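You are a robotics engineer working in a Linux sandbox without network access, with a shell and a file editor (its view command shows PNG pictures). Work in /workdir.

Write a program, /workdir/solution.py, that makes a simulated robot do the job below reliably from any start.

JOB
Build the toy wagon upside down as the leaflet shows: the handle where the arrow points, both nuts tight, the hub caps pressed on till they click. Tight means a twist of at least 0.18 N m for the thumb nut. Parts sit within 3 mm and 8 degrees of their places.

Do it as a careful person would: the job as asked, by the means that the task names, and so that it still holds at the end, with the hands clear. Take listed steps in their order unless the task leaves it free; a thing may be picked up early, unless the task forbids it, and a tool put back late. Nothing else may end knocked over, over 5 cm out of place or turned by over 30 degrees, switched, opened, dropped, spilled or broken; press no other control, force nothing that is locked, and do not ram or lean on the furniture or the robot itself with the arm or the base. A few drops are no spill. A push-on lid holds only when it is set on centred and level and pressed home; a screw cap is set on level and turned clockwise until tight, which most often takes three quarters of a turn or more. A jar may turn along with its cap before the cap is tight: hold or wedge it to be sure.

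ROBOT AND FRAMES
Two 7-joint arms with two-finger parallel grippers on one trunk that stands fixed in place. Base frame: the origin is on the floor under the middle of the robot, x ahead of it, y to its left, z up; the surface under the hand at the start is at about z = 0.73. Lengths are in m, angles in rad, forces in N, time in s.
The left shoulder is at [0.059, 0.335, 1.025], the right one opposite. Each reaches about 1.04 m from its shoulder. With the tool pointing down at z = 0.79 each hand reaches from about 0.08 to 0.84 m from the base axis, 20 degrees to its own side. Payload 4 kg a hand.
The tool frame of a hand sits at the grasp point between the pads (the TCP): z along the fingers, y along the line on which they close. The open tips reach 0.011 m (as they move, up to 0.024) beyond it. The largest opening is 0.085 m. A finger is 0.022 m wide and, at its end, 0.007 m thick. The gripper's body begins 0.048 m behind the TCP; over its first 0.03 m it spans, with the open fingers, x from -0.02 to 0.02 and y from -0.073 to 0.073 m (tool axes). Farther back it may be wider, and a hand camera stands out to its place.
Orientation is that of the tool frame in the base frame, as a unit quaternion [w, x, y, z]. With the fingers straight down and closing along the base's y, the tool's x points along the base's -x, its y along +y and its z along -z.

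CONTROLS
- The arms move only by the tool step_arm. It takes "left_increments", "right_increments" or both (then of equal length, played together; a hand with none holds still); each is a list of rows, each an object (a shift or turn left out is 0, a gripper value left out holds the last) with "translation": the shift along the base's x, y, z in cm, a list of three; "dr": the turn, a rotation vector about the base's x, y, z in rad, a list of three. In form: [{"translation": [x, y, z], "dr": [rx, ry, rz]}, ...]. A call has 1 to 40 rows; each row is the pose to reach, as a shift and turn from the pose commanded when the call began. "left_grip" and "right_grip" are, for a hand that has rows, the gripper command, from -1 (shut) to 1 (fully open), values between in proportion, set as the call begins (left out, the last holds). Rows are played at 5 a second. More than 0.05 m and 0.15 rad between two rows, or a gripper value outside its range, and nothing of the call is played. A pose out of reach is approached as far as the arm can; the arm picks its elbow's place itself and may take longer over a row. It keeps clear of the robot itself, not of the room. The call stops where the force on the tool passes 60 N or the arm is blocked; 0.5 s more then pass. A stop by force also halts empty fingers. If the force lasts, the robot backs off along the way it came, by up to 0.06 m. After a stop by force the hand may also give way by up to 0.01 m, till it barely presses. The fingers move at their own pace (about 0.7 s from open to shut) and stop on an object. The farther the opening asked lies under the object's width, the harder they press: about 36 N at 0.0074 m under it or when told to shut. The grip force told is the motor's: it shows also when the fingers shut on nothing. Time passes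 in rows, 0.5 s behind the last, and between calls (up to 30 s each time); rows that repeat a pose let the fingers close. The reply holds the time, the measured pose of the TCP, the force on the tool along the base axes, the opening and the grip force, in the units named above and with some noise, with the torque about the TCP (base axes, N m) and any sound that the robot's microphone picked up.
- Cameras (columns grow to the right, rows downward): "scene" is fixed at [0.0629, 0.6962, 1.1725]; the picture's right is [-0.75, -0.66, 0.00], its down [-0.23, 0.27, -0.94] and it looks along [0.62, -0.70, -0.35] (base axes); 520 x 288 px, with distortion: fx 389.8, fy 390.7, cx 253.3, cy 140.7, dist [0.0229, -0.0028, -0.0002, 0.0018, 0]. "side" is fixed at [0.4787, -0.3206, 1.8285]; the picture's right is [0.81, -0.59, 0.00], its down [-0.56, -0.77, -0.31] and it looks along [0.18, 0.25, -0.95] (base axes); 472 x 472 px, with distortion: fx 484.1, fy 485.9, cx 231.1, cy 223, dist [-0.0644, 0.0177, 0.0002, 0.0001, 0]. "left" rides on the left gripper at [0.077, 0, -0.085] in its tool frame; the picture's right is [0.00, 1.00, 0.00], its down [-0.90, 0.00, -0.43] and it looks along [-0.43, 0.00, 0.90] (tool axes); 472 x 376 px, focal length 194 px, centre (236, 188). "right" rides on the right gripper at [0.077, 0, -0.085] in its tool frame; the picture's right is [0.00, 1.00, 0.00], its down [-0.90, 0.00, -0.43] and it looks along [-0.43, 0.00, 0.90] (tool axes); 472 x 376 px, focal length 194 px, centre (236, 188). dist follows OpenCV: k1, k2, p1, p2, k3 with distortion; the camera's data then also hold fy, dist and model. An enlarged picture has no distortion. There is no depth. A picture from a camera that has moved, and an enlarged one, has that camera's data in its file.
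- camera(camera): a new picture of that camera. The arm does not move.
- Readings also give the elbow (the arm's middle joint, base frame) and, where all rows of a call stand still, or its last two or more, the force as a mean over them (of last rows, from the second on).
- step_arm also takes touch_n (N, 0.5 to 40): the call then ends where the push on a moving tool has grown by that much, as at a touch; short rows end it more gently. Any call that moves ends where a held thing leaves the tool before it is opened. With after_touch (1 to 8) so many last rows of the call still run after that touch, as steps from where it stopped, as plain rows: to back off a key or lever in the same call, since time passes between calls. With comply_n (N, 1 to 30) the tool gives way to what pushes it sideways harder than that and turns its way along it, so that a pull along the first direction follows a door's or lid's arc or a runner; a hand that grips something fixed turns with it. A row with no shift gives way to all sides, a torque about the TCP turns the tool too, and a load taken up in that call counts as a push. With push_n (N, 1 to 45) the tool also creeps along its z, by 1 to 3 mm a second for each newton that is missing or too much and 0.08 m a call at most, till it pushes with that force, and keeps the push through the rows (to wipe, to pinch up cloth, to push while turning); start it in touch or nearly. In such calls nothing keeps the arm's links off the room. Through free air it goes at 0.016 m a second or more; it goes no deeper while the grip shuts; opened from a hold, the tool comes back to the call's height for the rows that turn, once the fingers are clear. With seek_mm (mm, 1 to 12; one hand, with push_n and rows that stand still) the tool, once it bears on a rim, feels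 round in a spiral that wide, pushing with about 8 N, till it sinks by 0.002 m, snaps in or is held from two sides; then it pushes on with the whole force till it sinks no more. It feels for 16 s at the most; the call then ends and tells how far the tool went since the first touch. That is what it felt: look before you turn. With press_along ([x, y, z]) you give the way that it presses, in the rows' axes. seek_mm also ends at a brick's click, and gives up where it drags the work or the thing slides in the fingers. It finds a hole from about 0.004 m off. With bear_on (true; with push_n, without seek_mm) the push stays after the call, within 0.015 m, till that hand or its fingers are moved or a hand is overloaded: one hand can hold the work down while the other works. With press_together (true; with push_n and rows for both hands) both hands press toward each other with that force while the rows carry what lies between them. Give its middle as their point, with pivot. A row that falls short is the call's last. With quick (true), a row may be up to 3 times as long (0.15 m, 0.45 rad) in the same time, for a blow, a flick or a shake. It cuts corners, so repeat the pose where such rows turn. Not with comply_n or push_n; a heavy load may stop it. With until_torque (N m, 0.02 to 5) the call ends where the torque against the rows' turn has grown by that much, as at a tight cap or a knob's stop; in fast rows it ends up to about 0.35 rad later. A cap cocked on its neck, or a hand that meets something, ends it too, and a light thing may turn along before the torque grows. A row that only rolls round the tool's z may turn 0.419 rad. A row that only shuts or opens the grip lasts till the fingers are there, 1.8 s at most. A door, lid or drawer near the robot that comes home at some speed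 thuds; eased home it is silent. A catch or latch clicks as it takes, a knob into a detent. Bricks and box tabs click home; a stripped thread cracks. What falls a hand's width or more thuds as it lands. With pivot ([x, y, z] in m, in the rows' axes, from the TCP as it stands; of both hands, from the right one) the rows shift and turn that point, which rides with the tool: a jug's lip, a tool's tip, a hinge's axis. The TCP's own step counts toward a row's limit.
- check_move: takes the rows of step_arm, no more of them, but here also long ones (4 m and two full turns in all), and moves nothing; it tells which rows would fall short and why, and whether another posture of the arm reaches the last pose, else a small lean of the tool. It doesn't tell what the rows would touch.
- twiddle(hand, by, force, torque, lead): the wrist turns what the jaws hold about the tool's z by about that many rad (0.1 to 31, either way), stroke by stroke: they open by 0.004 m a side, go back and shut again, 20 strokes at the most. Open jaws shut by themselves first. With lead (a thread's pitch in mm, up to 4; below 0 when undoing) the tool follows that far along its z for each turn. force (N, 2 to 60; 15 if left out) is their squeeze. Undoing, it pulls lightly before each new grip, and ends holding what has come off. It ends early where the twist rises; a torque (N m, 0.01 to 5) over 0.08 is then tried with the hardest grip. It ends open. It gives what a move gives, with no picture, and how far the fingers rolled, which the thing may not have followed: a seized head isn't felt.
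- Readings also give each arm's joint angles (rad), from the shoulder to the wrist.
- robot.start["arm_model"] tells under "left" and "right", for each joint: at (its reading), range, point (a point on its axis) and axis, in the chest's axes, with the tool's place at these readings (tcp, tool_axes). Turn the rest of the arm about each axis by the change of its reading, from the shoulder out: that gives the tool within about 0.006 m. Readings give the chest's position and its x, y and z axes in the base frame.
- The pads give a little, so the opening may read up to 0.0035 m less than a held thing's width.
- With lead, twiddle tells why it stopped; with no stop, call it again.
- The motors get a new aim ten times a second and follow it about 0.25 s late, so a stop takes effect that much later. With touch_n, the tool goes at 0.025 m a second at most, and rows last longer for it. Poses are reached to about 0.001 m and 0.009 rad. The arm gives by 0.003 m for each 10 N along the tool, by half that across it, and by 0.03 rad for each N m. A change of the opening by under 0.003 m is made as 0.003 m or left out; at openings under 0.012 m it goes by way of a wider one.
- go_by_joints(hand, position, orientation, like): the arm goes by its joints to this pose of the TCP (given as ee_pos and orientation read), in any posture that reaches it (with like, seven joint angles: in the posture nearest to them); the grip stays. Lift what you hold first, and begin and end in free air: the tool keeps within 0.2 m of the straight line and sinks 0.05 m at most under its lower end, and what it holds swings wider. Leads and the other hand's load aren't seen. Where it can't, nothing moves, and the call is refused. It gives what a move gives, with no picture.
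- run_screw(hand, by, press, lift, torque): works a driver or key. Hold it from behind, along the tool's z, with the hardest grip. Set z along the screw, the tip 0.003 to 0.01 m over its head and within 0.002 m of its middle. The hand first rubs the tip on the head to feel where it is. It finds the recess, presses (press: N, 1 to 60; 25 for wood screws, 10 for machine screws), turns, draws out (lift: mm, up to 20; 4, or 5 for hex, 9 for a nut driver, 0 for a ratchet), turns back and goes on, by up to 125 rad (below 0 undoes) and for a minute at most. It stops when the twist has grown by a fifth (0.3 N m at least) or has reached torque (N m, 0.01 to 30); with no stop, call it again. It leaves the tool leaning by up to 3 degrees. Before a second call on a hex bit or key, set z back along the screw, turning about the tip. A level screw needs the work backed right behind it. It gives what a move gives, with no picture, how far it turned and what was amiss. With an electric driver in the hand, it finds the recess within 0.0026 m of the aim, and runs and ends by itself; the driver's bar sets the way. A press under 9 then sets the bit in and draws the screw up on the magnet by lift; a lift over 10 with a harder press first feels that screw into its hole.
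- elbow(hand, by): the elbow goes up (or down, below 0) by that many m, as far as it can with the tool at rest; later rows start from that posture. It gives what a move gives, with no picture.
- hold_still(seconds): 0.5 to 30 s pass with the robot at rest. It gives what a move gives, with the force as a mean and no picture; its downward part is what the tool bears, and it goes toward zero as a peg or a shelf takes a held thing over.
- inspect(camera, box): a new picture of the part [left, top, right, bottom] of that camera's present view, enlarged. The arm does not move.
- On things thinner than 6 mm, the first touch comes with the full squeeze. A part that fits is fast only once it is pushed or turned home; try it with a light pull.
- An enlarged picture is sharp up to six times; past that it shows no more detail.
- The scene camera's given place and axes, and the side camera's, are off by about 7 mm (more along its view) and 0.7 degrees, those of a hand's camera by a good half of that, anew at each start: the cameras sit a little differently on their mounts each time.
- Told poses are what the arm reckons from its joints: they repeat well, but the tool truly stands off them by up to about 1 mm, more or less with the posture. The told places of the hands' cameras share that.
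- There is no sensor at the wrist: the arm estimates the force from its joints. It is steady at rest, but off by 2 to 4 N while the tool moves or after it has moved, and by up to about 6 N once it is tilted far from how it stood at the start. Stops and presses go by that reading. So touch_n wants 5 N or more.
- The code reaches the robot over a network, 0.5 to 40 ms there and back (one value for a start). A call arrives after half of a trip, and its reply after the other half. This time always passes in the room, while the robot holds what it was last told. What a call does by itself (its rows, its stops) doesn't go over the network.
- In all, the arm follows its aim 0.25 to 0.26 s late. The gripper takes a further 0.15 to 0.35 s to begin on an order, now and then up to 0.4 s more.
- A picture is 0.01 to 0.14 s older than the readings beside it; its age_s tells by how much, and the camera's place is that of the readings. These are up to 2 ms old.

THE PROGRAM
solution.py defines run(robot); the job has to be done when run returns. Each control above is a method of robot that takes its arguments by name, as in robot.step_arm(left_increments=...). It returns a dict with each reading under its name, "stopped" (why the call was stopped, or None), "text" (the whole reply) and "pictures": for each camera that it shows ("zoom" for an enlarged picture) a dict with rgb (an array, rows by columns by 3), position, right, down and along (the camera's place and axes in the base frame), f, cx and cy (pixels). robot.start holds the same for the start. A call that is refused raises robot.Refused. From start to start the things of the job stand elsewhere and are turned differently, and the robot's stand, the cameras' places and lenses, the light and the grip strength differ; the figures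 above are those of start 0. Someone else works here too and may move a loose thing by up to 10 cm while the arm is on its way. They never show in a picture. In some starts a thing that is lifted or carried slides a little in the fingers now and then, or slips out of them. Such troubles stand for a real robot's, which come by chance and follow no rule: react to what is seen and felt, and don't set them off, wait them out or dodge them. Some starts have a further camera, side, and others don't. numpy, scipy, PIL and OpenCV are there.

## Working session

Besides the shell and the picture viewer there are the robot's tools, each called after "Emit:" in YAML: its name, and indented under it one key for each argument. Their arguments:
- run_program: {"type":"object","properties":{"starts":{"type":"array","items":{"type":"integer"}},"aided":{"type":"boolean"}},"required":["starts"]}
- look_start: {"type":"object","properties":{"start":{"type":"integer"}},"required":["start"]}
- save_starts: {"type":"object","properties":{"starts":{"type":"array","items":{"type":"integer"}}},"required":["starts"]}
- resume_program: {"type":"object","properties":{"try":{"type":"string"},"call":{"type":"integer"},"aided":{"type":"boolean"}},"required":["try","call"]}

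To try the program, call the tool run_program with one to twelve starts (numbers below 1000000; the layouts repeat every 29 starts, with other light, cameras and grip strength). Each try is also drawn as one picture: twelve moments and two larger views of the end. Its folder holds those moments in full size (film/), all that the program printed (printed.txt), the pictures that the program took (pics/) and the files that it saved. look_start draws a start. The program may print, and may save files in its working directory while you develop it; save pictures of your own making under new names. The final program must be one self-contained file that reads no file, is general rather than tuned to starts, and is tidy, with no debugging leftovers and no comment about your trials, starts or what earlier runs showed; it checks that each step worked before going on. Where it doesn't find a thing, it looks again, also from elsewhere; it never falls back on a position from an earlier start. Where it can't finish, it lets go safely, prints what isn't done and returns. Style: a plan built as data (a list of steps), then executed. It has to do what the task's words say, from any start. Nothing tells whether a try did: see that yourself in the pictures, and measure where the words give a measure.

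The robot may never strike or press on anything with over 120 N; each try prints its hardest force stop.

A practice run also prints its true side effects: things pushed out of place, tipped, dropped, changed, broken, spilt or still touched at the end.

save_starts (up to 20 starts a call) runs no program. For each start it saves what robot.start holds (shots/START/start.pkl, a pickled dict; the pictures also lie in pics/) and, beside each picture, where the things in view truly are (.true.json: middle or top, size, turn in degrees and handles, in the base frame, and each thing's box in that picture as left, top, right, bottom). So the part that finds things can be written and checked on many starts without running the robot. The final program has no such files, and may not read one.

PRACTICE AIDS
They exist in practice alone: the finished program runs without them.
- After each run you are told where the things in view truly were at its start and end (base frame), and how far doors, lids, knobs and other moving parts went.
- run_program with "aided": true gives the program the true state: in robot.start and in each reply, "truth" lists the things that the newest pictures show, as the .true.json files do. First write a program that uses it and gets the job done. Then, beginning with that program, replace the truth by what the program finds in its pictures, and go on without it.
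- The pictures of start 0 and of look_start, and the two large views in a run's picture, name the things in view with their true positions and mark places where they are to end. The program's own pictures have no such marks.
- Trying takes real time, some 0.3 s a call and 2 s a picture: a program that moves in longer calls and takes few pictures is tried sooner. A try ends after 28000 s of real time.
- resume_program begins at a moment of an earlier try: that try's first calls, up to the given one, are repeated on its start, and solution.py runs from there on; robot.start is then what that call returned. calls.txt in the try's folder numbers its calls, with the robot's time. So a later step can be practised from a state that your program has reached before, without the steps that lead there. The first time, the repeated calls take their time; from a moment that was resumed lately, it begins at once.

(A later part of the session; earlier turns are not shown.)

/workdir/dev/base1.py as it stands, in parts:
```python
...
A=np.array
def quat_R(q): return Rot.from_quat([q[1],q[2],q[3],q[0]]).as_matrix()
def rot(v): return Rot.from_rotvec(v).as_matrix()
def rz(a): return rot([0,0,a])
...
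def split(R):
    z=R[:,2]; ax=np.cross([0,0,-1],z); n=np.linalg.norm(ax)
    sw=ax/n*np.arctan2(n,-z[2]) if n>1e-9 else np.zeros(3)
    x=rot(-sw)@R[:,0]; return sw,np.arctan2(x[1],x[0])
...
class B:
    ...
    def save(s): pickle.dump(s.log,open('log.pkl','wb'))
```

Emit:
run_program:
  starts: [9,6]
  aided: true

```text
start 9: the program ran to its end; ended at 179 s after 128 calls; force stops 0; side effects: none; picture: runs/004_start9/film.png
truly, at the start (base frame, m): wagon bed middle [0.643, 0.004, 0.778], turned -91.0 degrees; axle beam middle [0.595, 0.241, 0.747], turned -82.0 degrees; wagon wheel middle [0.713, 0.274, 0.764], turned -174.0 degrees; wagon wheel middle [0.72, 0.208, 0.764], turned -174.0 degrees; thick washer middle [0.827, -0.076, 0.74], turned -124.0 degrees; axle beam middle [0.535, -0.249, 0.747], turned -97.0 degrees; wagon wheel middle [0.733, -0.195, 0.764], turned 3.0 degrees; wagon wheel middle [0.736, -0.261, 0.764], turned 3.0 degrees; thick washer middle [0.799, -0.117, 0.74], turned -124.0 degrees; wagon handle middle [0.832, 0.272, 0.736], turned 20.0 degrees; hub cap middle [0.71, 0.105, 0.739], turned -121.0 degrees; hub cap middle [0.656, 0.138, 0.739], turned -108.0 degrees; thumb nut middle [0.594, -0.254, 0.737], turned -58.0 degrees; hub cap middle [0.597, -0.154, 0.739], turned -68.0 degrees; hub cap middle [0.609, -0.308, 0.739], turned -84.0 degrees; thumb nut middle [0.608, -0.396, 0.737], turned -115.0 degrees
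truly, at the end (base frame, m): wagon bed middle [0.643, 0.004, 0.778], turned -91.0 degrees; axle beam middle [0.595, 0.241, 0.747], turned -82.0 degrees; wagon wheel middle [0.713, 0.274, 0.764], turned -174.0 degrees; wagon wheel middle [0.72, 0.208, 0.764], turned -174.0 degrees; thick washer middle [0.827, -0.076, 0.74], turned -124.0 degrees; axle beam middle [0.535, -0.249, 0.747], turned -97.0 degrees; wagon wheel middle [0.733, -0.195, 0.764], turned 3.0 degrees; wagon wheel middle [0.736, -0.261, 0.764], turned 3.0 degrees; thick washer middle [0.799, -0.117, 0.74], turned -124.0 degrees; wagon handle middle [0.832, 0.272, 0.736], turned 20.0 degrees; hub cap middle [0.71, 0.105, 0.739], turned -121.0 degrees; hub cap middle [0.656, 0.138, 0.739], turned -108.0 degrees; thumb nut middle [0.594, -0.254, 0.737], turned -58.0 degrees; hub cap middle [0.597, -0.154, 0.739], turned -68.0 degrees; hub cap middle [0.609, -0.308, 0.739], turned -84.0 degrees; thumb nut middle [0.608, -0.396, 0.737], turned -115.0 degrees
0.06, 0.11, 0.28] w 0.0851 0.1 q [0.192, 0.456, -0.103, 2.337, -0.693, -0.304, 0.454]  
beam t 118.0 p [0.5789, -0.2485, 0.8458] F [-1.3, -0.6, -0.5] T [0.07, 0.02, 0.02] w 0.0851 0.0 q [0.482, 0.754, 0.557, 1.524, -0.443, 0.99, 0.202]  
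beam t 121.6 p [0.5352, -0.2933, 0.8459] F [-2.1, 0.1, -0.3] T [0.03, -0.4, -0.07] w 0.0851 0.0 q [0.646, 0.784, 0.948, 1.716, -0.73, 1.035, -1.014]  
wheel t 123.8 p [0.7328, -0.2275, 0.8461] F [-2.9, -0.9, -0.8] T [0.19, -0.51, 0.08] w 0.0851 0.1 q [0.387, 1.162, 0.866, 0.712, -0.778, 1.484, -1.438]  
wheel t 127.4 p [0.7136, -0.1948, 0.8506] F [-0.4, -0.2, 2.1] T [-0.01, 0.11, 0.32] w 0.0851 0.1 q [0.557, 0.771, 0.457, 1.662, -0.667, 0.223, 0.304]  
wheel t 131.0 p [0.7332, -0.1626, 0.8457] F [-1.2, 0.3, -1.6] T [-0.01, -0.33, -0.05] w 0.0851 0.1 q [0.288, 1.143, 0.194, 0.569, -0.18, 1.442, 1.389]  
wheel t 133.2 p [0.7055, -0.1644, 0.8426] F [-1.0, 1.0, -1.0] T [-0.17, -0.17, 0.13] w 0.0851 0.1 q [0.339, 1.0, 0.131, 0.901, -0.024, 1.197, 2.032]  
cap t 135.2 p [0.5498, -0.1422, 0.8125] F [-1.4, 0.3, 0.7] T [-0.22, -0.07, 0.05] w 0.0851 0.1 q [0.466, 0.684, 0.04, 1.733, 0.19, 0.576, 2.318]  
cap t 138.3 p [0.5973, -0.1211, 0.8213] F [-1.6, -0.1, -1.8] T [-0.06, -0.08, 0.0] w 0.0851 0.1 q [0.506, 0.848, 0.269, 1.323, -0.248, 1.0, 1.377]  
cap t 141.9 p [0.5779, -0.1544, 0.8252] F [0.2, 0.4, 0.0] T [-0.01, 0.16, 0.14] w 0.0851 0.1 q [0.675, 0.642, 0.291, 2.066, -0.838, -0.12, 0.368]  
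nut t 143.5 p [0.5748, -0.2533, 0.7932] F [-1.0, 1.2, 1.6] T [-0.15, 0.11, 0.15] w 0.0851 0.1 q [0.161, 0.686, -0.075, 2.19, -0.459, -0.363, 0.281]  
nut t 147.1 p [0.5945, -0.238, 0.7938] F [-1.3, 0.6, -0.5] T [-0.21, -0.19, 0.15] w 0.0851 0.1 q [0.143, 0.819, -0.049, 1.482, 0.054, 0.836, 1.361]  
nut t 150.2 p [0.5537, -0.244, 0.8039] F [0.2, 0.1, -0.6] T [-0.05, 0.04, 0.11] w 0.0851 0.1 q [0.042, 0.681, -0.274, 1.831, 0.539, 0.534, 2.204]  
washer t 157.0 p [0.7953, -0.096, 0.7957] F [-1.5, -0.9, 0.8] T [0.04, -0.06, 0.23] w 0.0851 0.0 q [0.62, 1.056, 0.473, 1.222, -0.384, 0.38, -0.173]  
washer t 159.3 p [0.7943, -0.1125, 0.7952] F [-0.1, 1.2, 0.1] T [-0.11, -0.15, 0.19] w 0.0851 0.1 q [-0.065, 1.072, -0.433, 1.292, -0.122, 0.237, 0.78]  
washer t 162.9 p [0.7946, -0.0814, 0.7933] F [-0.9, -1.3, 1.2] T [0.2, 0.13, 0.25] w 0.0851 0.0 q [0.834, 1.379, 0.998, 0.716, -0.346, 1.009, -1.199]  
washer t 165.5 p [0.7743, -0.0965, 0.7848] F [-0.1, -0.2, 2.1] T [0.1, 0.24, 0.27] w 0.0851 0.0 q [0.869, 1.161, 0.67, 1.625, -0.176, -0.344, -0.634]

start 6: the program ran to its end; ended at 180 s after 128 calls; force stops 0; side effects: none; picture: runs/004_start6/film.png
truly, at the start (base frame, m): wagon bed middle [0.647, -0.034, 0.778], turned -87.0 degrees; axle beam middle [0.53, 0.186, 0.747], turned -76.0 degrees; wagon wheel middle [0.707, 0.235, 0.764], turned 176.0 degrees; wagon wheel middle [0.703, 0.169, 0.764], turned 176.0 degrees; thick washer middle [0.822, -0.168, 0.74], turned -97.0 degrees; axle beam middle [0.553, -0.265, 0.747], turned -103.0 degrees; wagon wheel middle [0.724, -0.218, 0.764], turned 18.0 degrees; wagon wheel middle [0.745, -0.281, 0.764], turned 18.0 degrees; thick washer middle [0.816, -0.218, 0.74], turned -97.0 degrees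; wagon handle middle [0.8, 0.16, 0.736], turned 4.0 degrees; hub cap middle [0.604, 0.089, 0.739], turned -85.0 degrees; hub cap middle [0.756, 0.306, 0.739], turned -78.0 degrees; thumb nut middle [0.608, -0.367, 0.737], turned -104.0 degrees; hub cap middle [0.682, -0.15, 0.739], turned -104.0 degrees; hub cap middle [0.523, -0.149, 0.739], turned -60.0 degrees; thumb nut middle [0.674, -0.401, 0.737], turned -58.0 degrees
truly, at the end (base frame, m): wagon bed middle [0.647, -0.034, 0.778], turned -87.0 degrees; axle beam middle [0.53, 0.186, 0.747], turned -76.0 degrees; wagon wheel middle [0.707, 0.235, 0.764], turned 176.0 degrees; wagon wheel middle [0.703, 0.169, 0.764], turned 176.0 degrees; thick washer middle [0.822, -0.168, 0.74], turned -97.0 degrees; axle beam middle [0.553, -0.265, 0.747], turned -103.0 degrees; wagon wheel middle [0.724, -0.218, 0.764], turned 18.0 degrees; wagon wheel middle [0.745, -0.281, 0.764], turned 18.0 degrees; thick washer middle [0.816, -0.218, 0.74], turned -97.0 degrees; wagon handle middle [0.8, 0.16, 0.736], turned 4.0 degrees; hub cap middle [0.604, 0.089, 0.739], turned -85.0 degrees; hub cap middle [0.756, 0.306, 0.739], turned -78.0 degrees; thumb nut middle [0.608, -0.367, 0.737], turned -104.0 degrees; hub cap middle [0.682, -0.15, 0.739], turned -104.0 degrees; hub cap middle [0.523, -0.149, 0.739], turned -60.0 degrees; thumb nut middle [0.674, -0.401, 0.737], turned -58.0 degrees
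, -0.1, -0.14] w 0.0853 0.0 q [0.08, 0.478, -0.175, 2.288, -0.77, -0.29, 0.597]  
beam t 117.7 p [0.5969, -0.2655, 0.845] F [0.3, 0.0, -0.3] T [-0.04, 0.02, -0.06] w 0.0853 0.0 q [0.452, 0.791, 0.593, 1.466, -0.482, 1.028, 0.257]  
beam t 121.3 p [0.5534, -0.3089, 0.8464] F [1.0, 0.1, 0.2] T [0.07, 0.1, -0.08] w 0.0853 0.1 q [0.602, 0.824, 0.97, 1.649, -0.756, 1.087, -0.983]  
wheel t 123.2 p [0.7236, -0.2505, 0.8451] F [-0.3, -0.2, 1.2] T [-0.01, -0.06, -0.05] w 0.0853 0.1 q [0.4, 1.134, 0.899, 0.82, -0.794, 1.438, -1.351]  
wheel t 126.8 p [0.7049, -0.2186, 0.8508] F [-0.3, -1.9, 0.2] T [0.29, -0.05, -0.13] w 0.0853 0.1 q [0.508, 0.744, 0.429, 1.714, -0.737, 0.192, 0.412]  
wheel t 130.3 p [0.7237, -0.1853, 0.8465] F [0.0, -0.3, -1.0] T [-0.05, 0.01, -0.18] w 0.0853 0.0 q [0.279, 1.084, 0.229, 0.705, -0.209, 1.367, 1.445]  
wheel t 132.4 p [0.697, -0.1865, 0.8419] F [-0.7, 0.2, -0.1] T [-0.07, -0.23, -0.08] w 0.0853 0.1 q [0.325, 0.965, 0.152, 0.983, -0.037, 1.154, 2.068]  
cap t 134.4 p [0.6346, -0.1383, 0.8131] F [2.0, -3.0, 0.5] T [0.3, 0.46, 0.0] w 0.0853 0.0 q [0.393, 0.822, 0.023, 1.415, 0.152, 0.749, 2.423]  
cap t 137.5 p [0.6819, -0.1173, 0.821] F [-1.4, 0.8, 0.4] T [-0.06, -0.19, -0.23] w 0.0853 0.0 q [0.436, 1.04, 0.29, 0.899, -0.262, 1.23, 1.368]  
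cap t 141.1 p [0.6636, -0.1503, 0.8253] F [0.4, -0.4, 0.9] T [0.05, 0.1, -0.24] w 0.0853 0.1 q [0.689, 0.77, 0.456, 1.799, -0.827, 0.096, 0.363]  
nut t 143.2 p [0.5889, -0.3667, 0.7931] F [0.2, 0.8, -1.8] T [-0.16, -0.09, -0.24] w 0.0853 0.1 q [-0.304, 0.712, -0.267, 2.159, -0.274, -0.321, 0.44]  
nut t 146.8 p [0.6083, -0.3512, 0.7945] F [-0.5, 0.1, -0.7] T [-0.01, 0.04, -0.26] w 0.0853 0.1 q [-0.171, 0.846, -0.229, 1.449, 0.223, 0.871, 1.442]  
nut t 149.9 p [0.5673, -0.3565, 0.8031] F [-0.6, -0.4, 0.0] T [0.14, -0.19, -0.08] w 0.0853 0.1 q [-0.347, 0.724, -0.482, 1.822, 0.714, 0.564, 2.318]  
washer t 156.6 p [0.8011, -0.1924, 0.7961] F [-0.5, -1.2, 0.1] T [0.15, -0.14, 0.0] w 0.0853 0.0 q [0.384, 0.984, 0.284, 1.332, -0.269, 0.269, -0.059]  
washer t 158.9 p [0.8005, -0.2088, 0.7945] F [-1.3, 0.7, 0.8] T [-0.19, -0.05, -0.38] w 0.0853 0.0 q [-0.297, 1.11, -0.581, 1.288, 0.024, 0.309, 0.827]  
washer t 162.4 p [0.8003, -0.1774, 0.7936] F [-0.8, -0.9, 0.3] T [0.16, -0.09, -0.02] w 0.0853 0.1 q [0.775, 1.279, 0.913, 0.993, -0.302, 0.77, -1.056]  
washer t 165.0 p [0.7801, -0.193, 0.7849] F [-1.3, -1.4, 1.7] T [0.15, -0.06, 0.07] w 0.0853 0.1 q [0.62, 1.087, 0.529, 1.74, -0.031, -0.532, -0.548]
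```

```bash
cd /workdir; head -c 700 runs/004_start9/printed.txt; echo; grep -c reach runs/004_start*/printed.txt; cat > lg.py <<'E'
import pickle,sys,numpy as np
from PIL import Image,ImageDraw
def sheet(ims,out,cols=4,labels=None,scale=1):
    ims=[Image.fromarray(np.asarray(i).astype(np.uint8)) for i in ims]
    if scale!=1: ims=[i.resize((int(i.width*scale),int(i.height*scale)),Image.LANCZOS) for i in ims]
    w=max(i.width for i in ims);h=max(i.height for i in ims)
    M=Image.new('RGB',(w*min(cols,len(ims)),h*((len(ims)+cols-1)//cols)))
    for k,i in enumerate(ims):
        if labels: ImageDraw.Draw(i).text((3,3),str(labels[k]),fill=(255,255,0),stroke_width=1,stroke_fill=(0,0,0))
        M.paste(i,(w*(k%cols),h*(k//cols)))
    M.save(out)
if __name__=='__main__':
    L=pickle.load(open(sys.argv[1]+'/log.pkl','rb')); idx=[int(a) for a in sys.argv[2].split(',')] if len(sys.argv)>2 else None
    if idx is None: print([(i,e['tag']) for i,e in enumerate(L)])
    else: sheet([L[i]['pic']['rgb'] for i in idx],'/tmp/a.png',int(sys.argv[3]) if len(sys.argv)>3 else 4,[f"{i} {L[i]['tag']}" for i in idx],float(sys.argv[4]) if len(sys.argv)>4 else 1)
E
python3 lg.py runs/004_start9; python3 lg.py runs/004_start9 5,9,13,14,17,19,22,24,26,50,53,56,57,58,59,60
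```

```text
{'stopped': None, 'text': 'left hand would fall short: row 1 (row 1: joint 4 at its end (1 is at the shoulder); short by 0.18 m and 0.0 rad; no clear posture reaches the last pose from here)', 'left hand would fall short': 'row 1 (row 1: joint 4 at its end (1 is at the shoulder); short by 0.18 m and 0.0 rad; no clear posture reaches the last pose from here)', 'truth': [{'name': 'wagon bed', 'centre': [0.643, 0.004, 0.778], 'size': [0.12, 0.22, 0.097], 'yaw': -91.0, 'tilt': 0, 'foot_top_z': [0.73, 0.827]}, {'name': 'axle beam', 'centre': [0.595, 0.241, 0.747], 'size': [0.128, 0.024, 0.035], 'yaw': -82.0, 'tilt': 0, 'foot_top_z': [0.73, 0.765]}, {'name': 'wagon wheel', 'centre': [0.713, 0.274,
runs/004_start6/printed.txt:1
runs/004_start9/printed.txt:1
[(0, ''), (1, ''), (2, 'bed'), (3, 'bed'), (4, 'bed'), (5, 'bed'), (6, 'bed'), (7, 'bed'), (8, 'bed'), (9, 'bed'), (10, 'bed'), (11, 'beam'), (12, 'beam'), (13, 'beam'), (14, 'beam'), (15, 'beam'), (16, 'beam'), (17, 'wheel'), (18, 'wheel'), (19, 'wheel'), (20, 'wheel'), (21, 'cap'), (22, 'cap'), (23, 'cap'), (24, 'handle'), (25, 'handle'), (26, 'handle'), (27, 'handle'), (28, 'bed'), (29, 'bed'), (30, 'bed'), (31, 'bed'), (32, 'bed'), (33, 'bed'), (34, 'bed'), (35, 'bed'), (36, 'bed'), (37, 'beam'), (38, 'beam'), (39, 'beam'), (40, 'beam'), (41, 'beam'), (42, 'beam'), (43, 'wheel'), (44, 'wheel'), (45, 'wheel'), (46, 'wheel'), (47, 'cap'), (48, 'cap'), (49, 'cap'), (50, 'nut'), (51, 'nut'), (52, 'nut'), (53, 'washer'), (54, 'washer'), (55, 'washer'), (56, 'washer'), (57, 'grip'), (58, 'grip'), (59, 'grip'), (60, 'grip')]
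```

View /tmp/a.png

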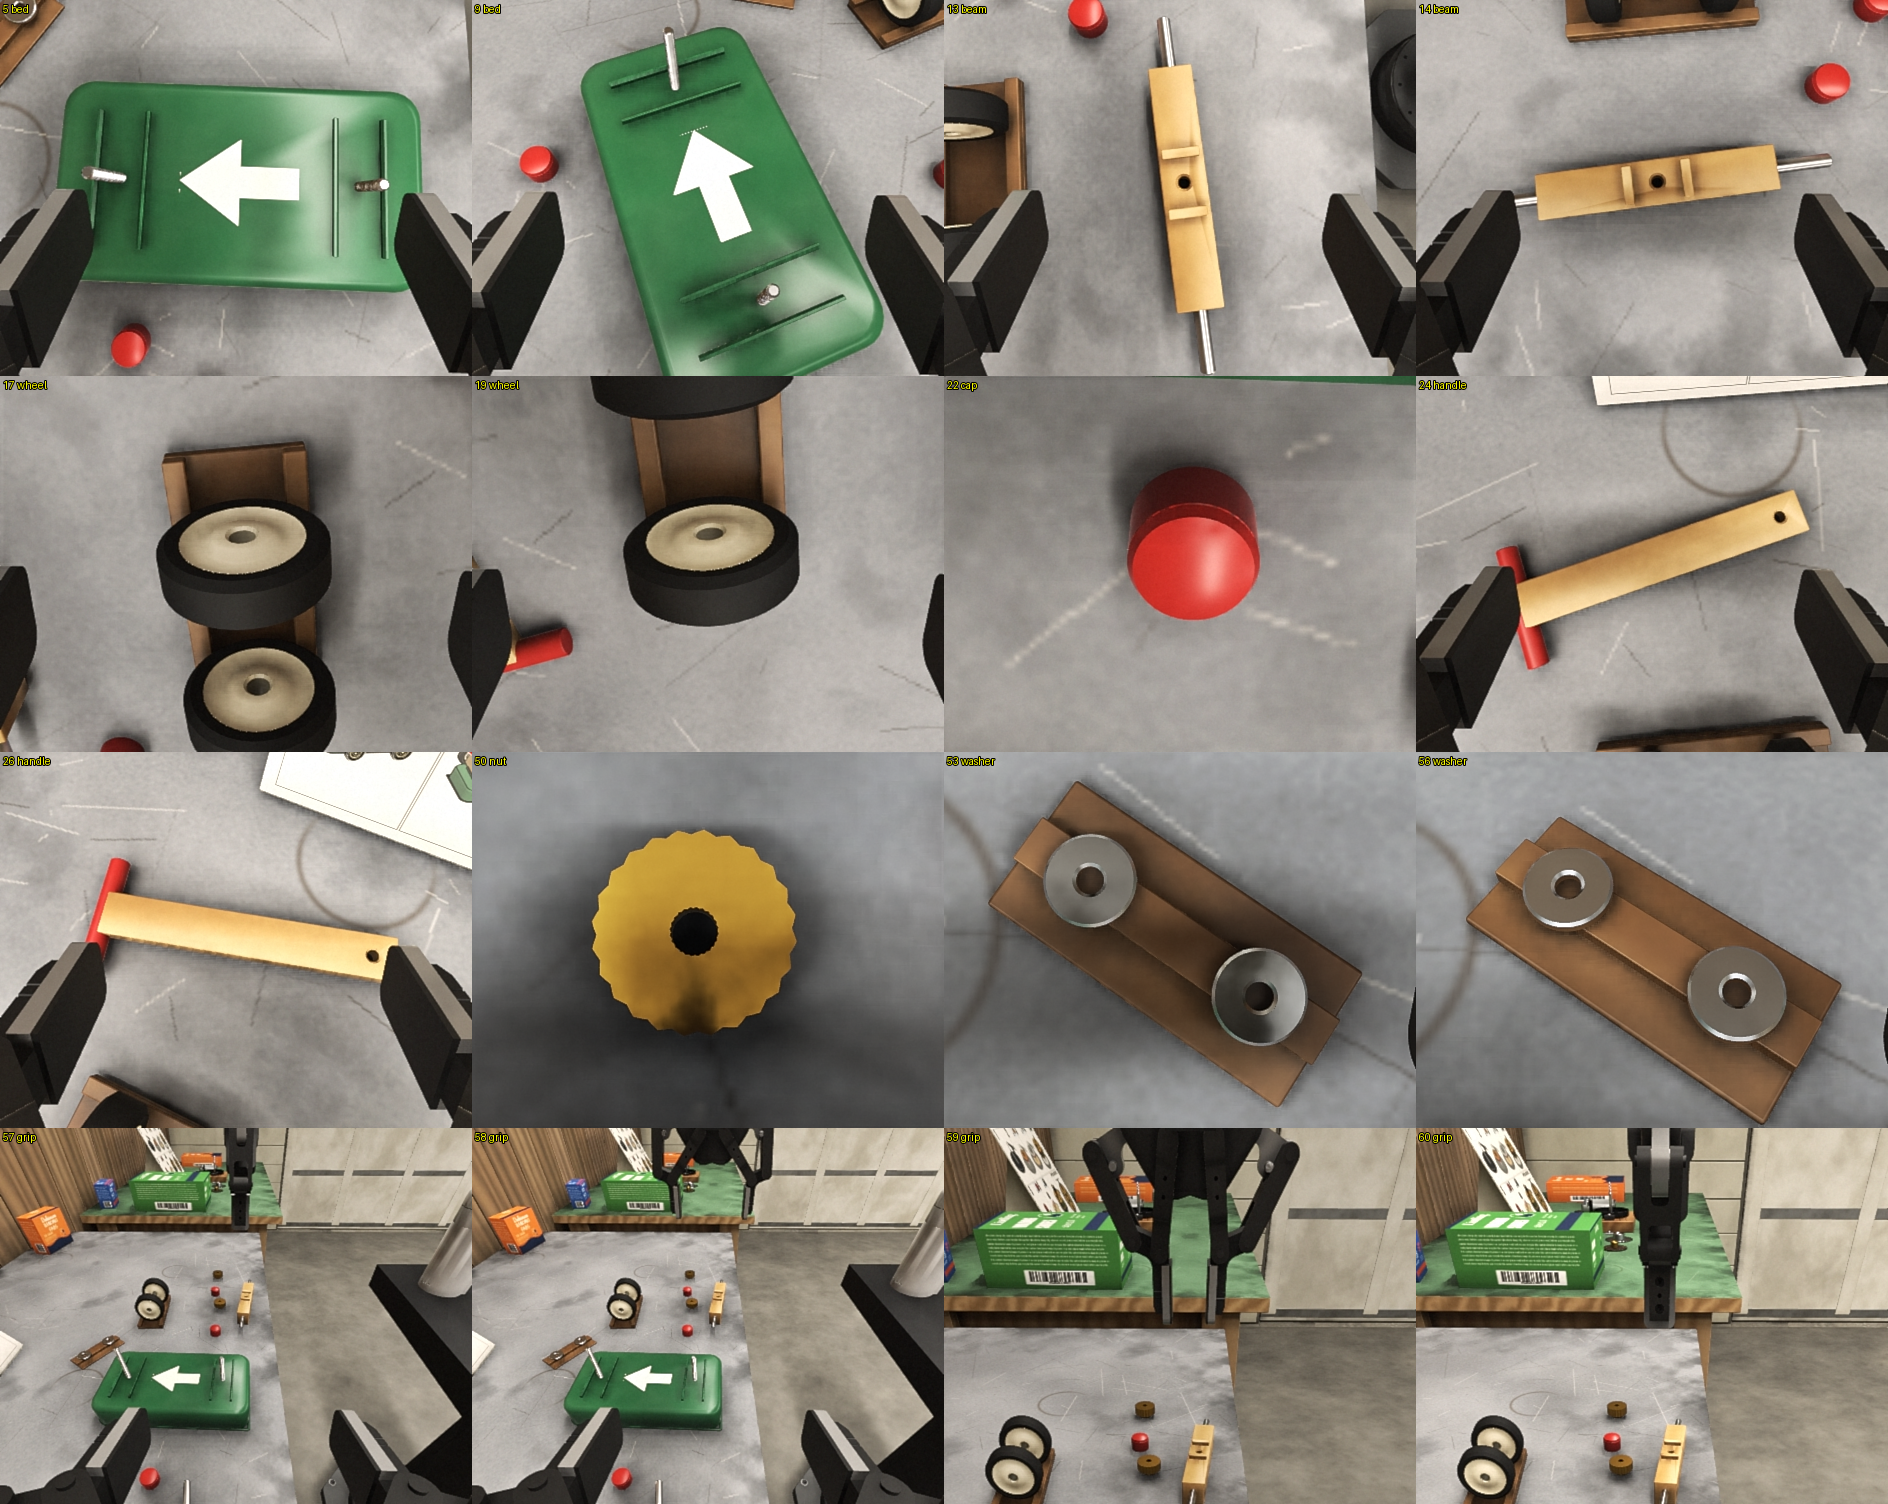

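```bash
cd /workdir; cat > /tmp/c.py <<'E'
import pickle,numpy as np,cv2,sys
sys.path.insert(0,'dev'); sys.path.insert(0,'.')
from base1 import *
from lg import sheet
ims=[]
for s in range(20):
    st=pickle.load(open(f'shots/{s}/start.pkl','rb'))
    o=[]
    for h in ('left','right'):
        p=st['pictures'][h]; R=quat_R(st[h+'_orientation'])
        o.append((p['rgb'].shape,p['f'],p['cx'],p['cy'],p.get('dist'),np.round(R.T@(p['position']-A(st[h+'_ee_pos'])),4).tolist(),np.round(R.T@p['along'],3).tolist()))
    if s<7: print(s,o[0],o[1][1],st['chest position'],st['arm_model']['left']['point'][1])
    else: print(s,o[0][:2],o[1][1],o[0][5],st['chest position'])
    p=st['pictures']['side']
    xs,ys=np.meshgrid(np.arange(1.25,0.4,-0.003),np.arange(0.6,-0.6,-0.003),indexing='ij')
    P=np.stack([xs,ys,0*xs+.73],-1)-p['position']
    d=P@p['along']; x=P@p['right']/d; y=P@p['down']/d; k=1+p['dist'][0]*(x*x+y*y)
    im=cv2.remap(p['rgb'],(x*k*p['f']+p['cx']).astype('f'),(y*k*p['f']+p['cy']).astype('f'),cv2.INTER_LINEAR)
    for X in (0.5,1.0): cv2.line(im,(0,int((1.25-X)/.003)),(400,int((1.25-X)/.003)),(0,255,255),1)
    ims.append(im)
sheet(ims,'/tmp/a.png',5,list(range(20)),0.9)
E
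python3 /tmp/c.py
```

```text
0 ((376, 472, 3), 193.7, 236.0, 188.0, None, [0.0776, 0.0, -0.085], [-0.432, 0.0, 0.902]) 193.7 [0.0002, 0.0002, 1.0247] [0.0588, 0.3352, 0.0]
1 ((376, 472, 3), 193.7, 236.0, 188.0, None, [0.0776, 0.0002, -0.0851], [-0.43, 0.001, 0.903]) 193.7 [0.0, 0.0001, 1.0247] [0.0598, 0.3354, 0.0]
2 ((376, 472, 3), 193.7, 236.0, 188.0, None, [0.0776, 0.0002, -0.0854], [-0.431, 0.001, 0.902]) 193.7 [0.0001, 0.0, 1.0248] [0.0601, 0.3354, 0.0]
3 ((376, 472, 3), 193.7, 236.0, 188.0, None, [0.0775, 0.0005, -0.0852], [-0.429, -0.0, 0.903]) 193.7 [0.0001, -0.0, 1.0248] [0.0597, 0.3354, 0.0]
4 ((376, 472, 3), 193.7, 236.0, 188.0, None, [0.0778, 0.0002, -0.0856], [-0.43, 0.001, 0.903]) 193.7 [-0.0001, 0.0, 1.0247] [0.0606, 0.3353, 0.0]
5 ((376, 472, 3), 193.7, 236.0, 188.0, None, [0.0778, 0.0003, -0.0853], [-0.43, -0.0, 0.903]) 193.7 [0.0001, 0.0, 1.0248] [0.0596, 0.3354, 0.0]
6 ((376, 472, 3), 193.7, 236.0, 188.0, None, [0.0777, 0.0002, -0.0851], [-0.431, -0.0, 0.903]) 193.7 [0.0, -0.0002, 1.0247] [0.0606, 0.3353, 0.0]
7 ((376, 472, 3), 193.7) 193.7 [0.0779, 0.0004, -0.0852] [0.0, 0.0, 1.0247]
8 ((376, 472, 3), 193.7) 193.7 [0.0777, 0.0003, -0.0854] [-0.0001, 0.0001, 1.025]
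9 ((376, 472, 3), 193.7) 193.7 [0.0777, 0.0001, -0.0849] [-0.0001, 0.0, 1.0247]
10 ((376, 472, 3), 193.7) 193.7 [0.0776, 0.0005, -0.0852] [0.0001, -0.0001, 1.0247]
11 ((376, 472, 3), 193.7) 193.7 [0.0778, 0.0003, -0.0853] [0.0001, 0.0, 1.0247]
12 ((376, 472, 3), 193.7) 193.7 [0.0776, 0.0002, -0.0854] [-0.0001, 0.0001, 1.0251]
13 ((376, 472, 3), 193.7) 193.7 [0.0778, 0.0003, -0.0851] [-0.0001, -0.0, 1.0249]
14 ((376, 472, 3), 193.7) 193.7 [0.0777, 0.0001, -0.0852] [-0.0, 0.0, 1.0248]
15 ((376, 472, 3), 193.7) 193.7 [0.0776, 0.0002, -0.085] [-0.0002, -0.0, 1.0247]
16 ((376, 472, 3), 193.7) 193.7 [0.078, 0.0, -0.0851] [-0.0001, -0.0001, 1.0247]
17 ((376, 472, 3), 193.7) 193.7 [0.078, 0.0005, -0.0851] [0.0002, 0.0, 1.0248]
18 ((376, 472, 3), 193.7) 193.7 [0.0774, 0.0, -0.0852] [-0.0001, -0.0003, 1.0247]
19 ((376, 472, 3), 193.7) 193.7 [0.0778, 0.0, -0.085] [-0.0001, 0.0001, 1.0248]
```

View /tmp/a.png

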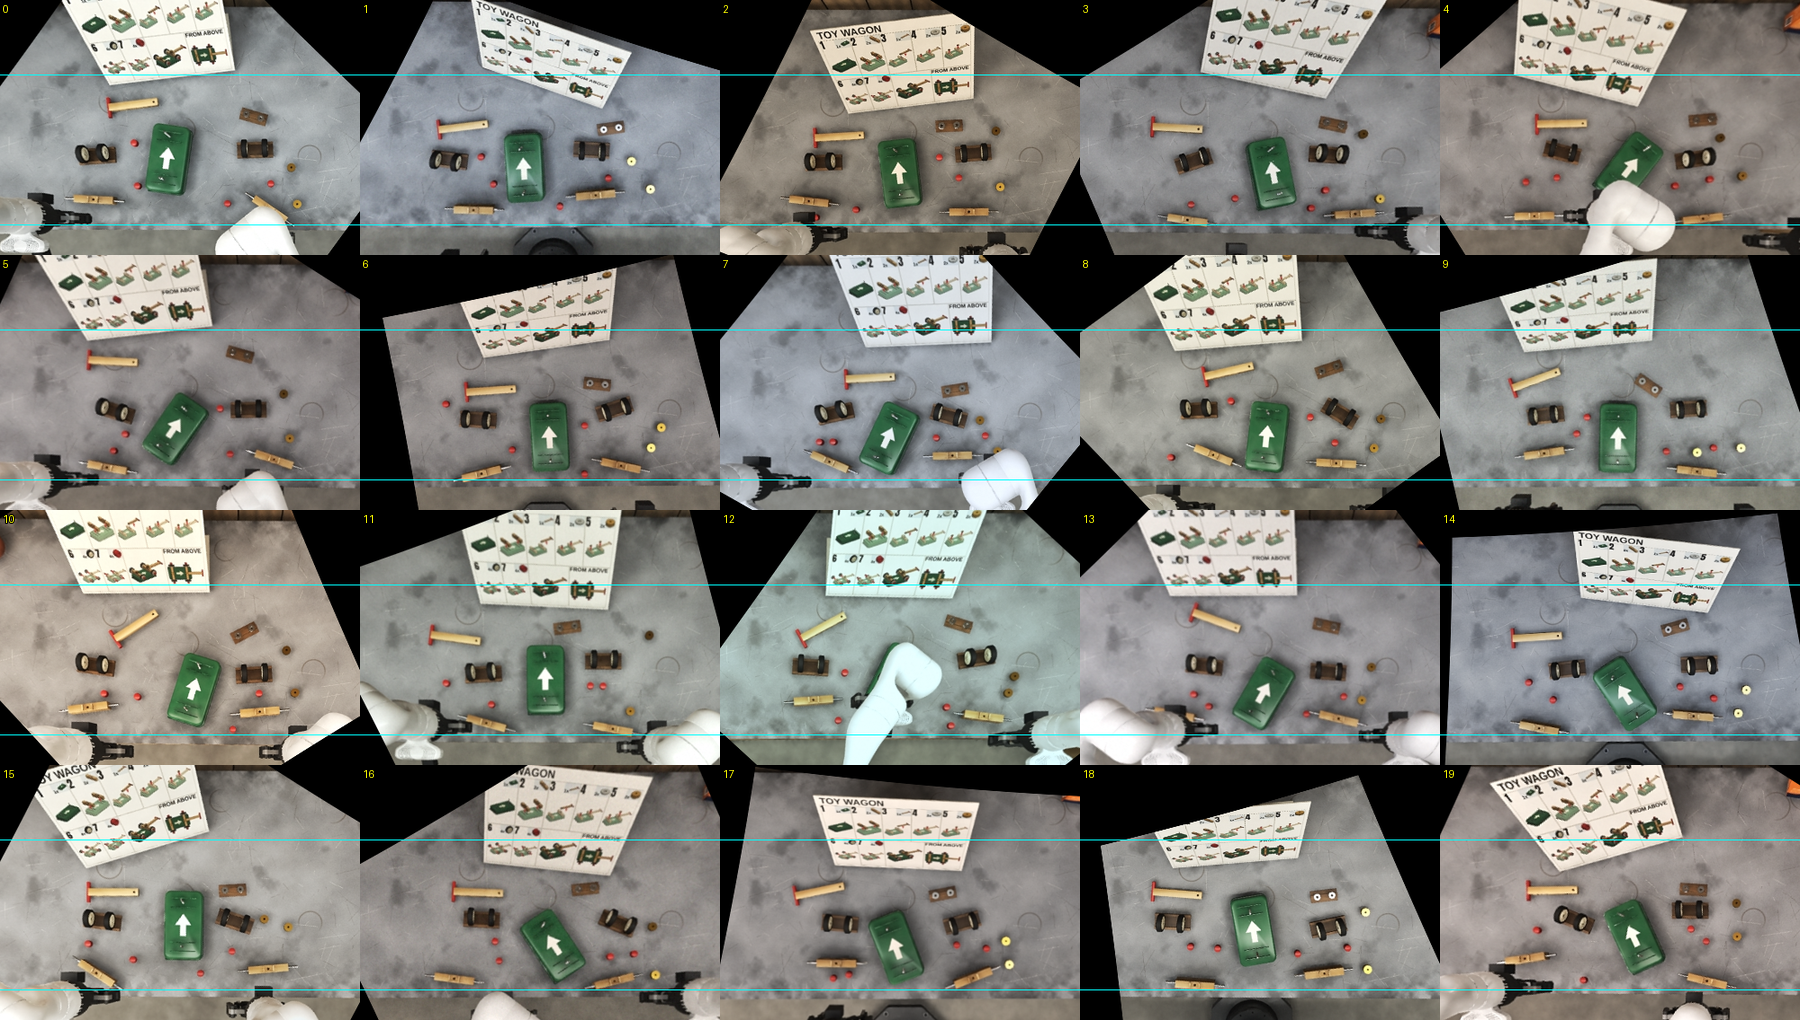

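```bash
cd /workdir; cat > /tmp/cal.py <<'E'
import pickle,numpy as np,cv2,sys
sys.path.insert(0,'dev'); sys.path.insert(0,'.')
from base1 import *
from scipy.optimize import least_squares
from scipy.ndimage import map_coordinates, gaussian_filter
np.set_printoptions(precision=2,suppress=True,linewidth=200)
def cam(pic,m):
    R0=np.stack([pic['right'],pic['down'],pic['along']],1); u,_,v=np.linalg.svd(R0); R0=u@v
    return pic['position']+R0@m[:3],R0@rot(m[3:])
def proj(pic,m,P,off=0.5):
    c,R=cam(pic,m); q=(P-c)@R; return q[...,:2]/q[...,2:]*pic['f']+[pic['cx']-off,pic['cy']-off]
def back(pic,m,uv,z):
    c,R=cam(pic,m); d=np.c_[(uv-[pic['cx']-.5,pic['cy']-.5])/pic['f'],np.ones(len(uv))]@R.T
    return c+d*((z-c[2])/d[:,2])[:,None]
def corners(e):
    im=e['pic']['rgb'].astype('f'); g=((im[...,1]>im[...,0]*1.25)&(im[...,1]>im[...,2]*1.1)).astype('u1')
    cs,hi=cv2.findContours(g,cv2.RETR_CCOMP,cv2.CHAIN_APPROX_NONE)
    c=max([c for c,h in zip(cs,hi[0]) if h[3]>=0],key=cv2.contourArea)
    p=cv2.approxPolyDP(c,4,True)[:,0].astype(float)
    if len(p)!=7: return None
    bed=[t for t in TR if t['name']=='wagon bed'][0]; R=rz(np.radians(bed['yaw']+90))
    L=(back(e['pic'],np.zeros(6),p,.765)-bed['centre'])@R
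    k=np.argmax(L[:,0]); p=np.roll(p,-k,0); L=np.roll(L,-k,0)
    if L[1,1]<L[-1,1]: p=np.roll(p[::-1],1,0)
    ch=gaussian_filter(im[...,0],0.7); lines=[]
    for i in range(7):
        a,b=p[i],p[(i+1)%7]; t=(b-a)/np.linalg.norm(b-a); n=A([-t[1],t[0]])
        pts=a+np.outer(np.linspace(.2,.8,15),b-a); s=np.arange(-5,5.01,.25)
        S=pts[:,None]+s[None,:,None]*n; v=map_coordinates(ch,[S[...,1],S[...,0]],order=3)
        d=np.abs(np.gradient(v,axis=1)); d=np.maximum(d-.5*d.max(1,keepdims=True),0); q=pts+((d*s).sum(1)/d.sum(1))[:,None]*n
        mu=q.mean(0); nn=np.linalg.svd(q-mu)[2][1]; lines.append([*nn,-nn@mu])
    out=[np.cross(lines[i-1],lines[i]) for i in range(7)]
    return A([o[:2]/o[2] for o in out])
if __name__=='__main__':
  M={}
  for run in sys.argv[1:]:
    L=pickle.load(open(run+'/log.pkl','rb')); TR=L[0]['truth']+L[1]['truth']
    bed=[t for t in TR if t['name']=='wagon bed'][0]
    for h in ('left','right'):
        V=[(e,corners(e)) for e in L if e['tag']=='bed' and e['hand']==h]; V=[v for v in V if v[1] is not None]
        def res(x):
            P=np.c_[x[7:].reshape(7,2),np.full(7,x[6])]
            return np.concatenate([(proj(e['pic'],x[:6],P)-c).ravel() for e,c in V])
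        x0=np.r_[np.zeros(6),.765,back(V[0][0]['pic'],np.zeros(6),V[0][1],.765)[:,:2].ravel()]
        r=least_squares(res,x0,x_scale=1e-3); x=r.x
        print(run,h,len(V),'t',x[:3]*1e3,'w deg',np.degrees(x[3:6]),'z',round(x[6]*1e3,2),'rms px',r.fun.std().round(2))
        print('  per view mean',r.fun.reshape(len(V),7,2).mean(1).ravel())
        P=x[7:].reshape(7,2); d=P[0]-(P[3]+P[4])/2; yaw=np.arctan2(d[1],d[0])
        print('  yaw',np.degrees(yaw).round(2),bed['yaw']+90,((P-bed['centre'][:2])@rz(yaw)[:2,:2]*1e3).ravel())
        M[run,h]=x[:6]
  pickle.dump(M,open('/tmp/mounts.pkl','wb'))
E
python3 /tmp/cal.py runs/004_start9 runs/004_start6
```

```text
runs/004_start9 left 1 t [0. 0. 0.] w deg [0. 0. 0.] z 765.0 rms px 0.0
  per view mean [ 0. -0.]
  yaw -1.92 -1.0 [ 35.38   1.01  -1.78  27.58  -1.85  10.64 -37.48  10.68 -37.56  -8.67  -1.86  -8.67  -2.02 -25.6 ]
runs/004_start9 right 2 t [   8.34  -21.69 -443.76] w deg [ 0.17  3.44 14.87] z 327.06 rms px 0.06
  per view mean [-0.  0. -0.  0.]
  yaw -16.57 -1.0 [ 177.81  -38.36   15.23   77.52   14.97    3.87 -141.92    3.62 -142.    -80.34   15.21  -80.41   14.83 -154.36]
runs/004_start6 left 4 t [-9.25  2.4   8.48] w deg [-0.43 -0.05  1.  ] z 770.56 rms px 0.09
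  per view mean [ 0.01 -0.04 -0.05  0.08  0.02  0.01  0.01 -0.05]
  yaw 2.02 3.0 [ 34.81  -0.37  -0.29  24.73  -0.39   8.82 -34.06   8.74 -34.03  -9.48  -0.3   -9.58  -0.37 -25.58]
runs/004_start6 right 2 t [-13.27 -21.8  -61.73] w deg [ 0.63 -1.26 -8.25] z 961.93 rms px 0.1
  per view mean [-0.  0. -0.  0.]
  yaw 10.97 3.0 [  9.98  11.35  -7.81  24.04  -7.65  15.96 -24.59  15.95 -24.61   6.75  -7.77   6.72  -7.69  -1.29]
```

```bash
cd /workdir; python3 - <<'E'
s=open('/tmp/cal.py').read()
a=s.index("    im=e['pic']['rgb'].astype('f'); g="); b=s.index("    ch=gaussian_filter")
s=s[:a]+'''    im=e['pic']['rgb'].astype('f')
    bed=[t for t in TR if t['name']=='wagon bed'][0]; R=rz(np.radians(bed['yaw']+90))
    L=A([[35,0,0],[0,25,0],[0,9,0],[-35,9,0],[-35,-9,0],[0,-9,0],[0,-25,0]])*1e-3@R.T+[*bed['centre'][:2],.766]
    p=proj(e['pic'],np.zeros(6),L)
    n,lab,st,ce=cv2.connectedComponentsWithStats((im.min(2)>205).astype('u1'))
    k=1+np.argmax(st[1:,4]); m=cv2.moments(p.astype('f')); p=p+ce[k]-[m['m10']/m['m00'],m['m01']/m['m00']]
'''+s[b:]
open('/tmp/cal.py','w').write(s)
E
python3 /tmp/cal.py runs/004_start9 runs/004_start6
```

```text
runs/004_start9 left 9 t [-3.44e+08  3.28e+08 -9.65e+08] w deg [36.21 24.71 12.99] z 289162257.68 rms px 21.07
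  per view mean [-20.4   27.48   1.17  36.96  17.65  18.87  -3.64 -22.09  10.03  -5.34   7.06   4.44  -8.7    7.33  -2.52 -24.8   -0.56 -41.87]
  yaw -19.53 -1.0 [ 7.00e+07 -6.23e+07 -4.82e+07  2.48e+07 -4.06e+07 -3.23e+07 -1.56e+08 -2.97e+07 -1.49e+08 -9.48e+07 -3.46e+07 -9.65e+07 -3.06e+07 -1.52e+08]
runs/004_start9 right 9 t [ 4.64e+08  3.73e+08 -1.04e+09] w deg [ 30.57 -36.49  14.21] z 362729068.16 rms px 22.41
  per view mean [ 32.35  11.82  16.56  35.79  -7.68  30.37  -3.54 -24.13 -14.64  -1.16  -4.54   6.63   8.27   4.97  -8.76 -25.8  -16.98 -37.41]
  yaw -12.47 -1.0 [ 2.90e+07  3.62e+07 -8.25e+07  1.38e+08 -8.72e+07  7.41e+07 -2.07e+08  7.44e+07 -2.11e+08 -2.12e+06 -8.91e+07  3.43e+06 -9.42e+07 -6.16e+07]
runs/004_start6 left 9 t [-3.25e+08  3.17e+08 -9.66e+08] w deg [34.3  22.29  8.01] z 277213286.29 rms px 20.83
  per view mean [-22.24  26.57   1.5   34.3   13.18  23.    -3.46 -21.66  12.46  -3.79   7.54   1.58  -9.88   9.31  -1.19 -25.92   1.78 -42.35]
  yaw -9.28 3.0 [ 6.18e+07 -5.06e+07 -5.89e+07  3.80e+07 -4.71e+07 -2.17e+07 -1.63e+08 -1.79e+07 -1.58e+08 -8.34e+07 -4.19e+07 -8.48e+07 -4.07e+07 -1.39e+08]
runs/004_start6 right 9 t [ 7.41e+08  7.41e+08 -1.62e+09] w deg [ 36.4  -40.19  18.61] z 613493725.82 rms px 22.62
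  per view mean [ 34.46  10.41  18.78  33.71  -5.13  28.68  -4.42 -23.43 -15.14   2.42  -6.64   4.05   8.13   5.75 -10.73 -27.6  -18.21 -33.23]
  yaw -13.02 3.0 [ 3.92e+07  6.53e+07 -1.29e+08  2.21e+08 -1.39e+08  1.26e+08 -3.29e+08  1.25e+08 -3.39e+08  5.19e+06 -1.49e+08  1.33e+07 -1.54e+08 -8.69e+07]
```

```bash
cd /workdir; sed -i "s/cv2.moments(p.astype('f'))/cv2.moments(p.astype('f').reshape(-1,1,2))/; s/im.min(2)>205/im.min(2)>235/" /tmp/cal.py; python3 /tmp/cal.py runs/004_start9 runs/004_start6
```

```text
runs/004_start9 left 9 t [-31.15  35.9  227.08] w deg [12.19 31.94 21.36] z 756.32 rms px 28.23
  per view mean [-10.86  42.37  53.15 -54.5   -5.04   3.55  10.93  31.14   0.84 -17.73  -0.87 -33.9  -24.88  41.08   3.57 -15.56 -27.94   2.83]
  yaw -28.75 -1.0 [12.19  5.09  4.21 10.3   4.83  6.91 -2.8   7.12 -2.45  3.06  5.08  3.1   5.36 -0.66]
runs/004_start9 right 9 t [12.02 14.78 94.02] w deg [ 0.14 -3.67  0.89] z 768.24 rms px 4.58
  per view mean [-0.81  1.42  0.33  0.13  1.02 -1.59  0.07 -0.34  1.65 -1.6  -0.53 15.27 -1.27 -6.67  0.65 -5.43 -1.13 -1.21]
  yaw -1.97 -1.0 [ 24.33  -1.61   0.66  15.31   1.31   4.63 -21.52   4.56 -21.4   -7.78   1.38  -7.45   0.81 -18.03]
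runs/004_start6 left 9 t [-1.14e+09  1.29e+09 -1.94e+09] w deg [ 43.39  52.04 -23.98] z 1132981512.52 rms px 29.17
  per view mean [-38.74  28.47  -8.36  26.61  24.32  27.33  -5.03 -35.81  22.86   9.82  12.12  16.57 -12.17   0.1   -0.41 -39.19   3.73 -33.24]
  yaw 27.31 3.0 [-6.01e+07 -3.92e+07 -2.97e+08  1.65e+08 -2.59e+08  4.65e+06 -5.23e+08  4.90e+07 -5.14e+08 -1.27e+08 -2.67e+08 -1.18e+08 -2.91e+08 -2.54e+08]
runs/004_start6 right 9 t [-13.76  17.08 217.9 ] w deg [-13.68  21.5   20.36] z 769.24 rms px 19.17
  per view mean [-17.67   2.83  50.75  17.03 -11.86   8.84  -1.14 -23.2   -0.12  -7.24   4.93  22.03   1.25  -8.85   2.34   3.65 -28.92 -15.82]
  yaw -19.2 3.0 [ 4.8   0.59 -1.67  5.24 -1.14  2.21 -7.18  2.21 -7.34 -1.02 -1.21 -1.02 -1.51 -3.83]
```

```bash
cd /workdir; python3 lg.py runs/004_start9 2,3,4,6,7,8,10,28,29,30,31,36 6 0.6
```

```text
(no output)
```

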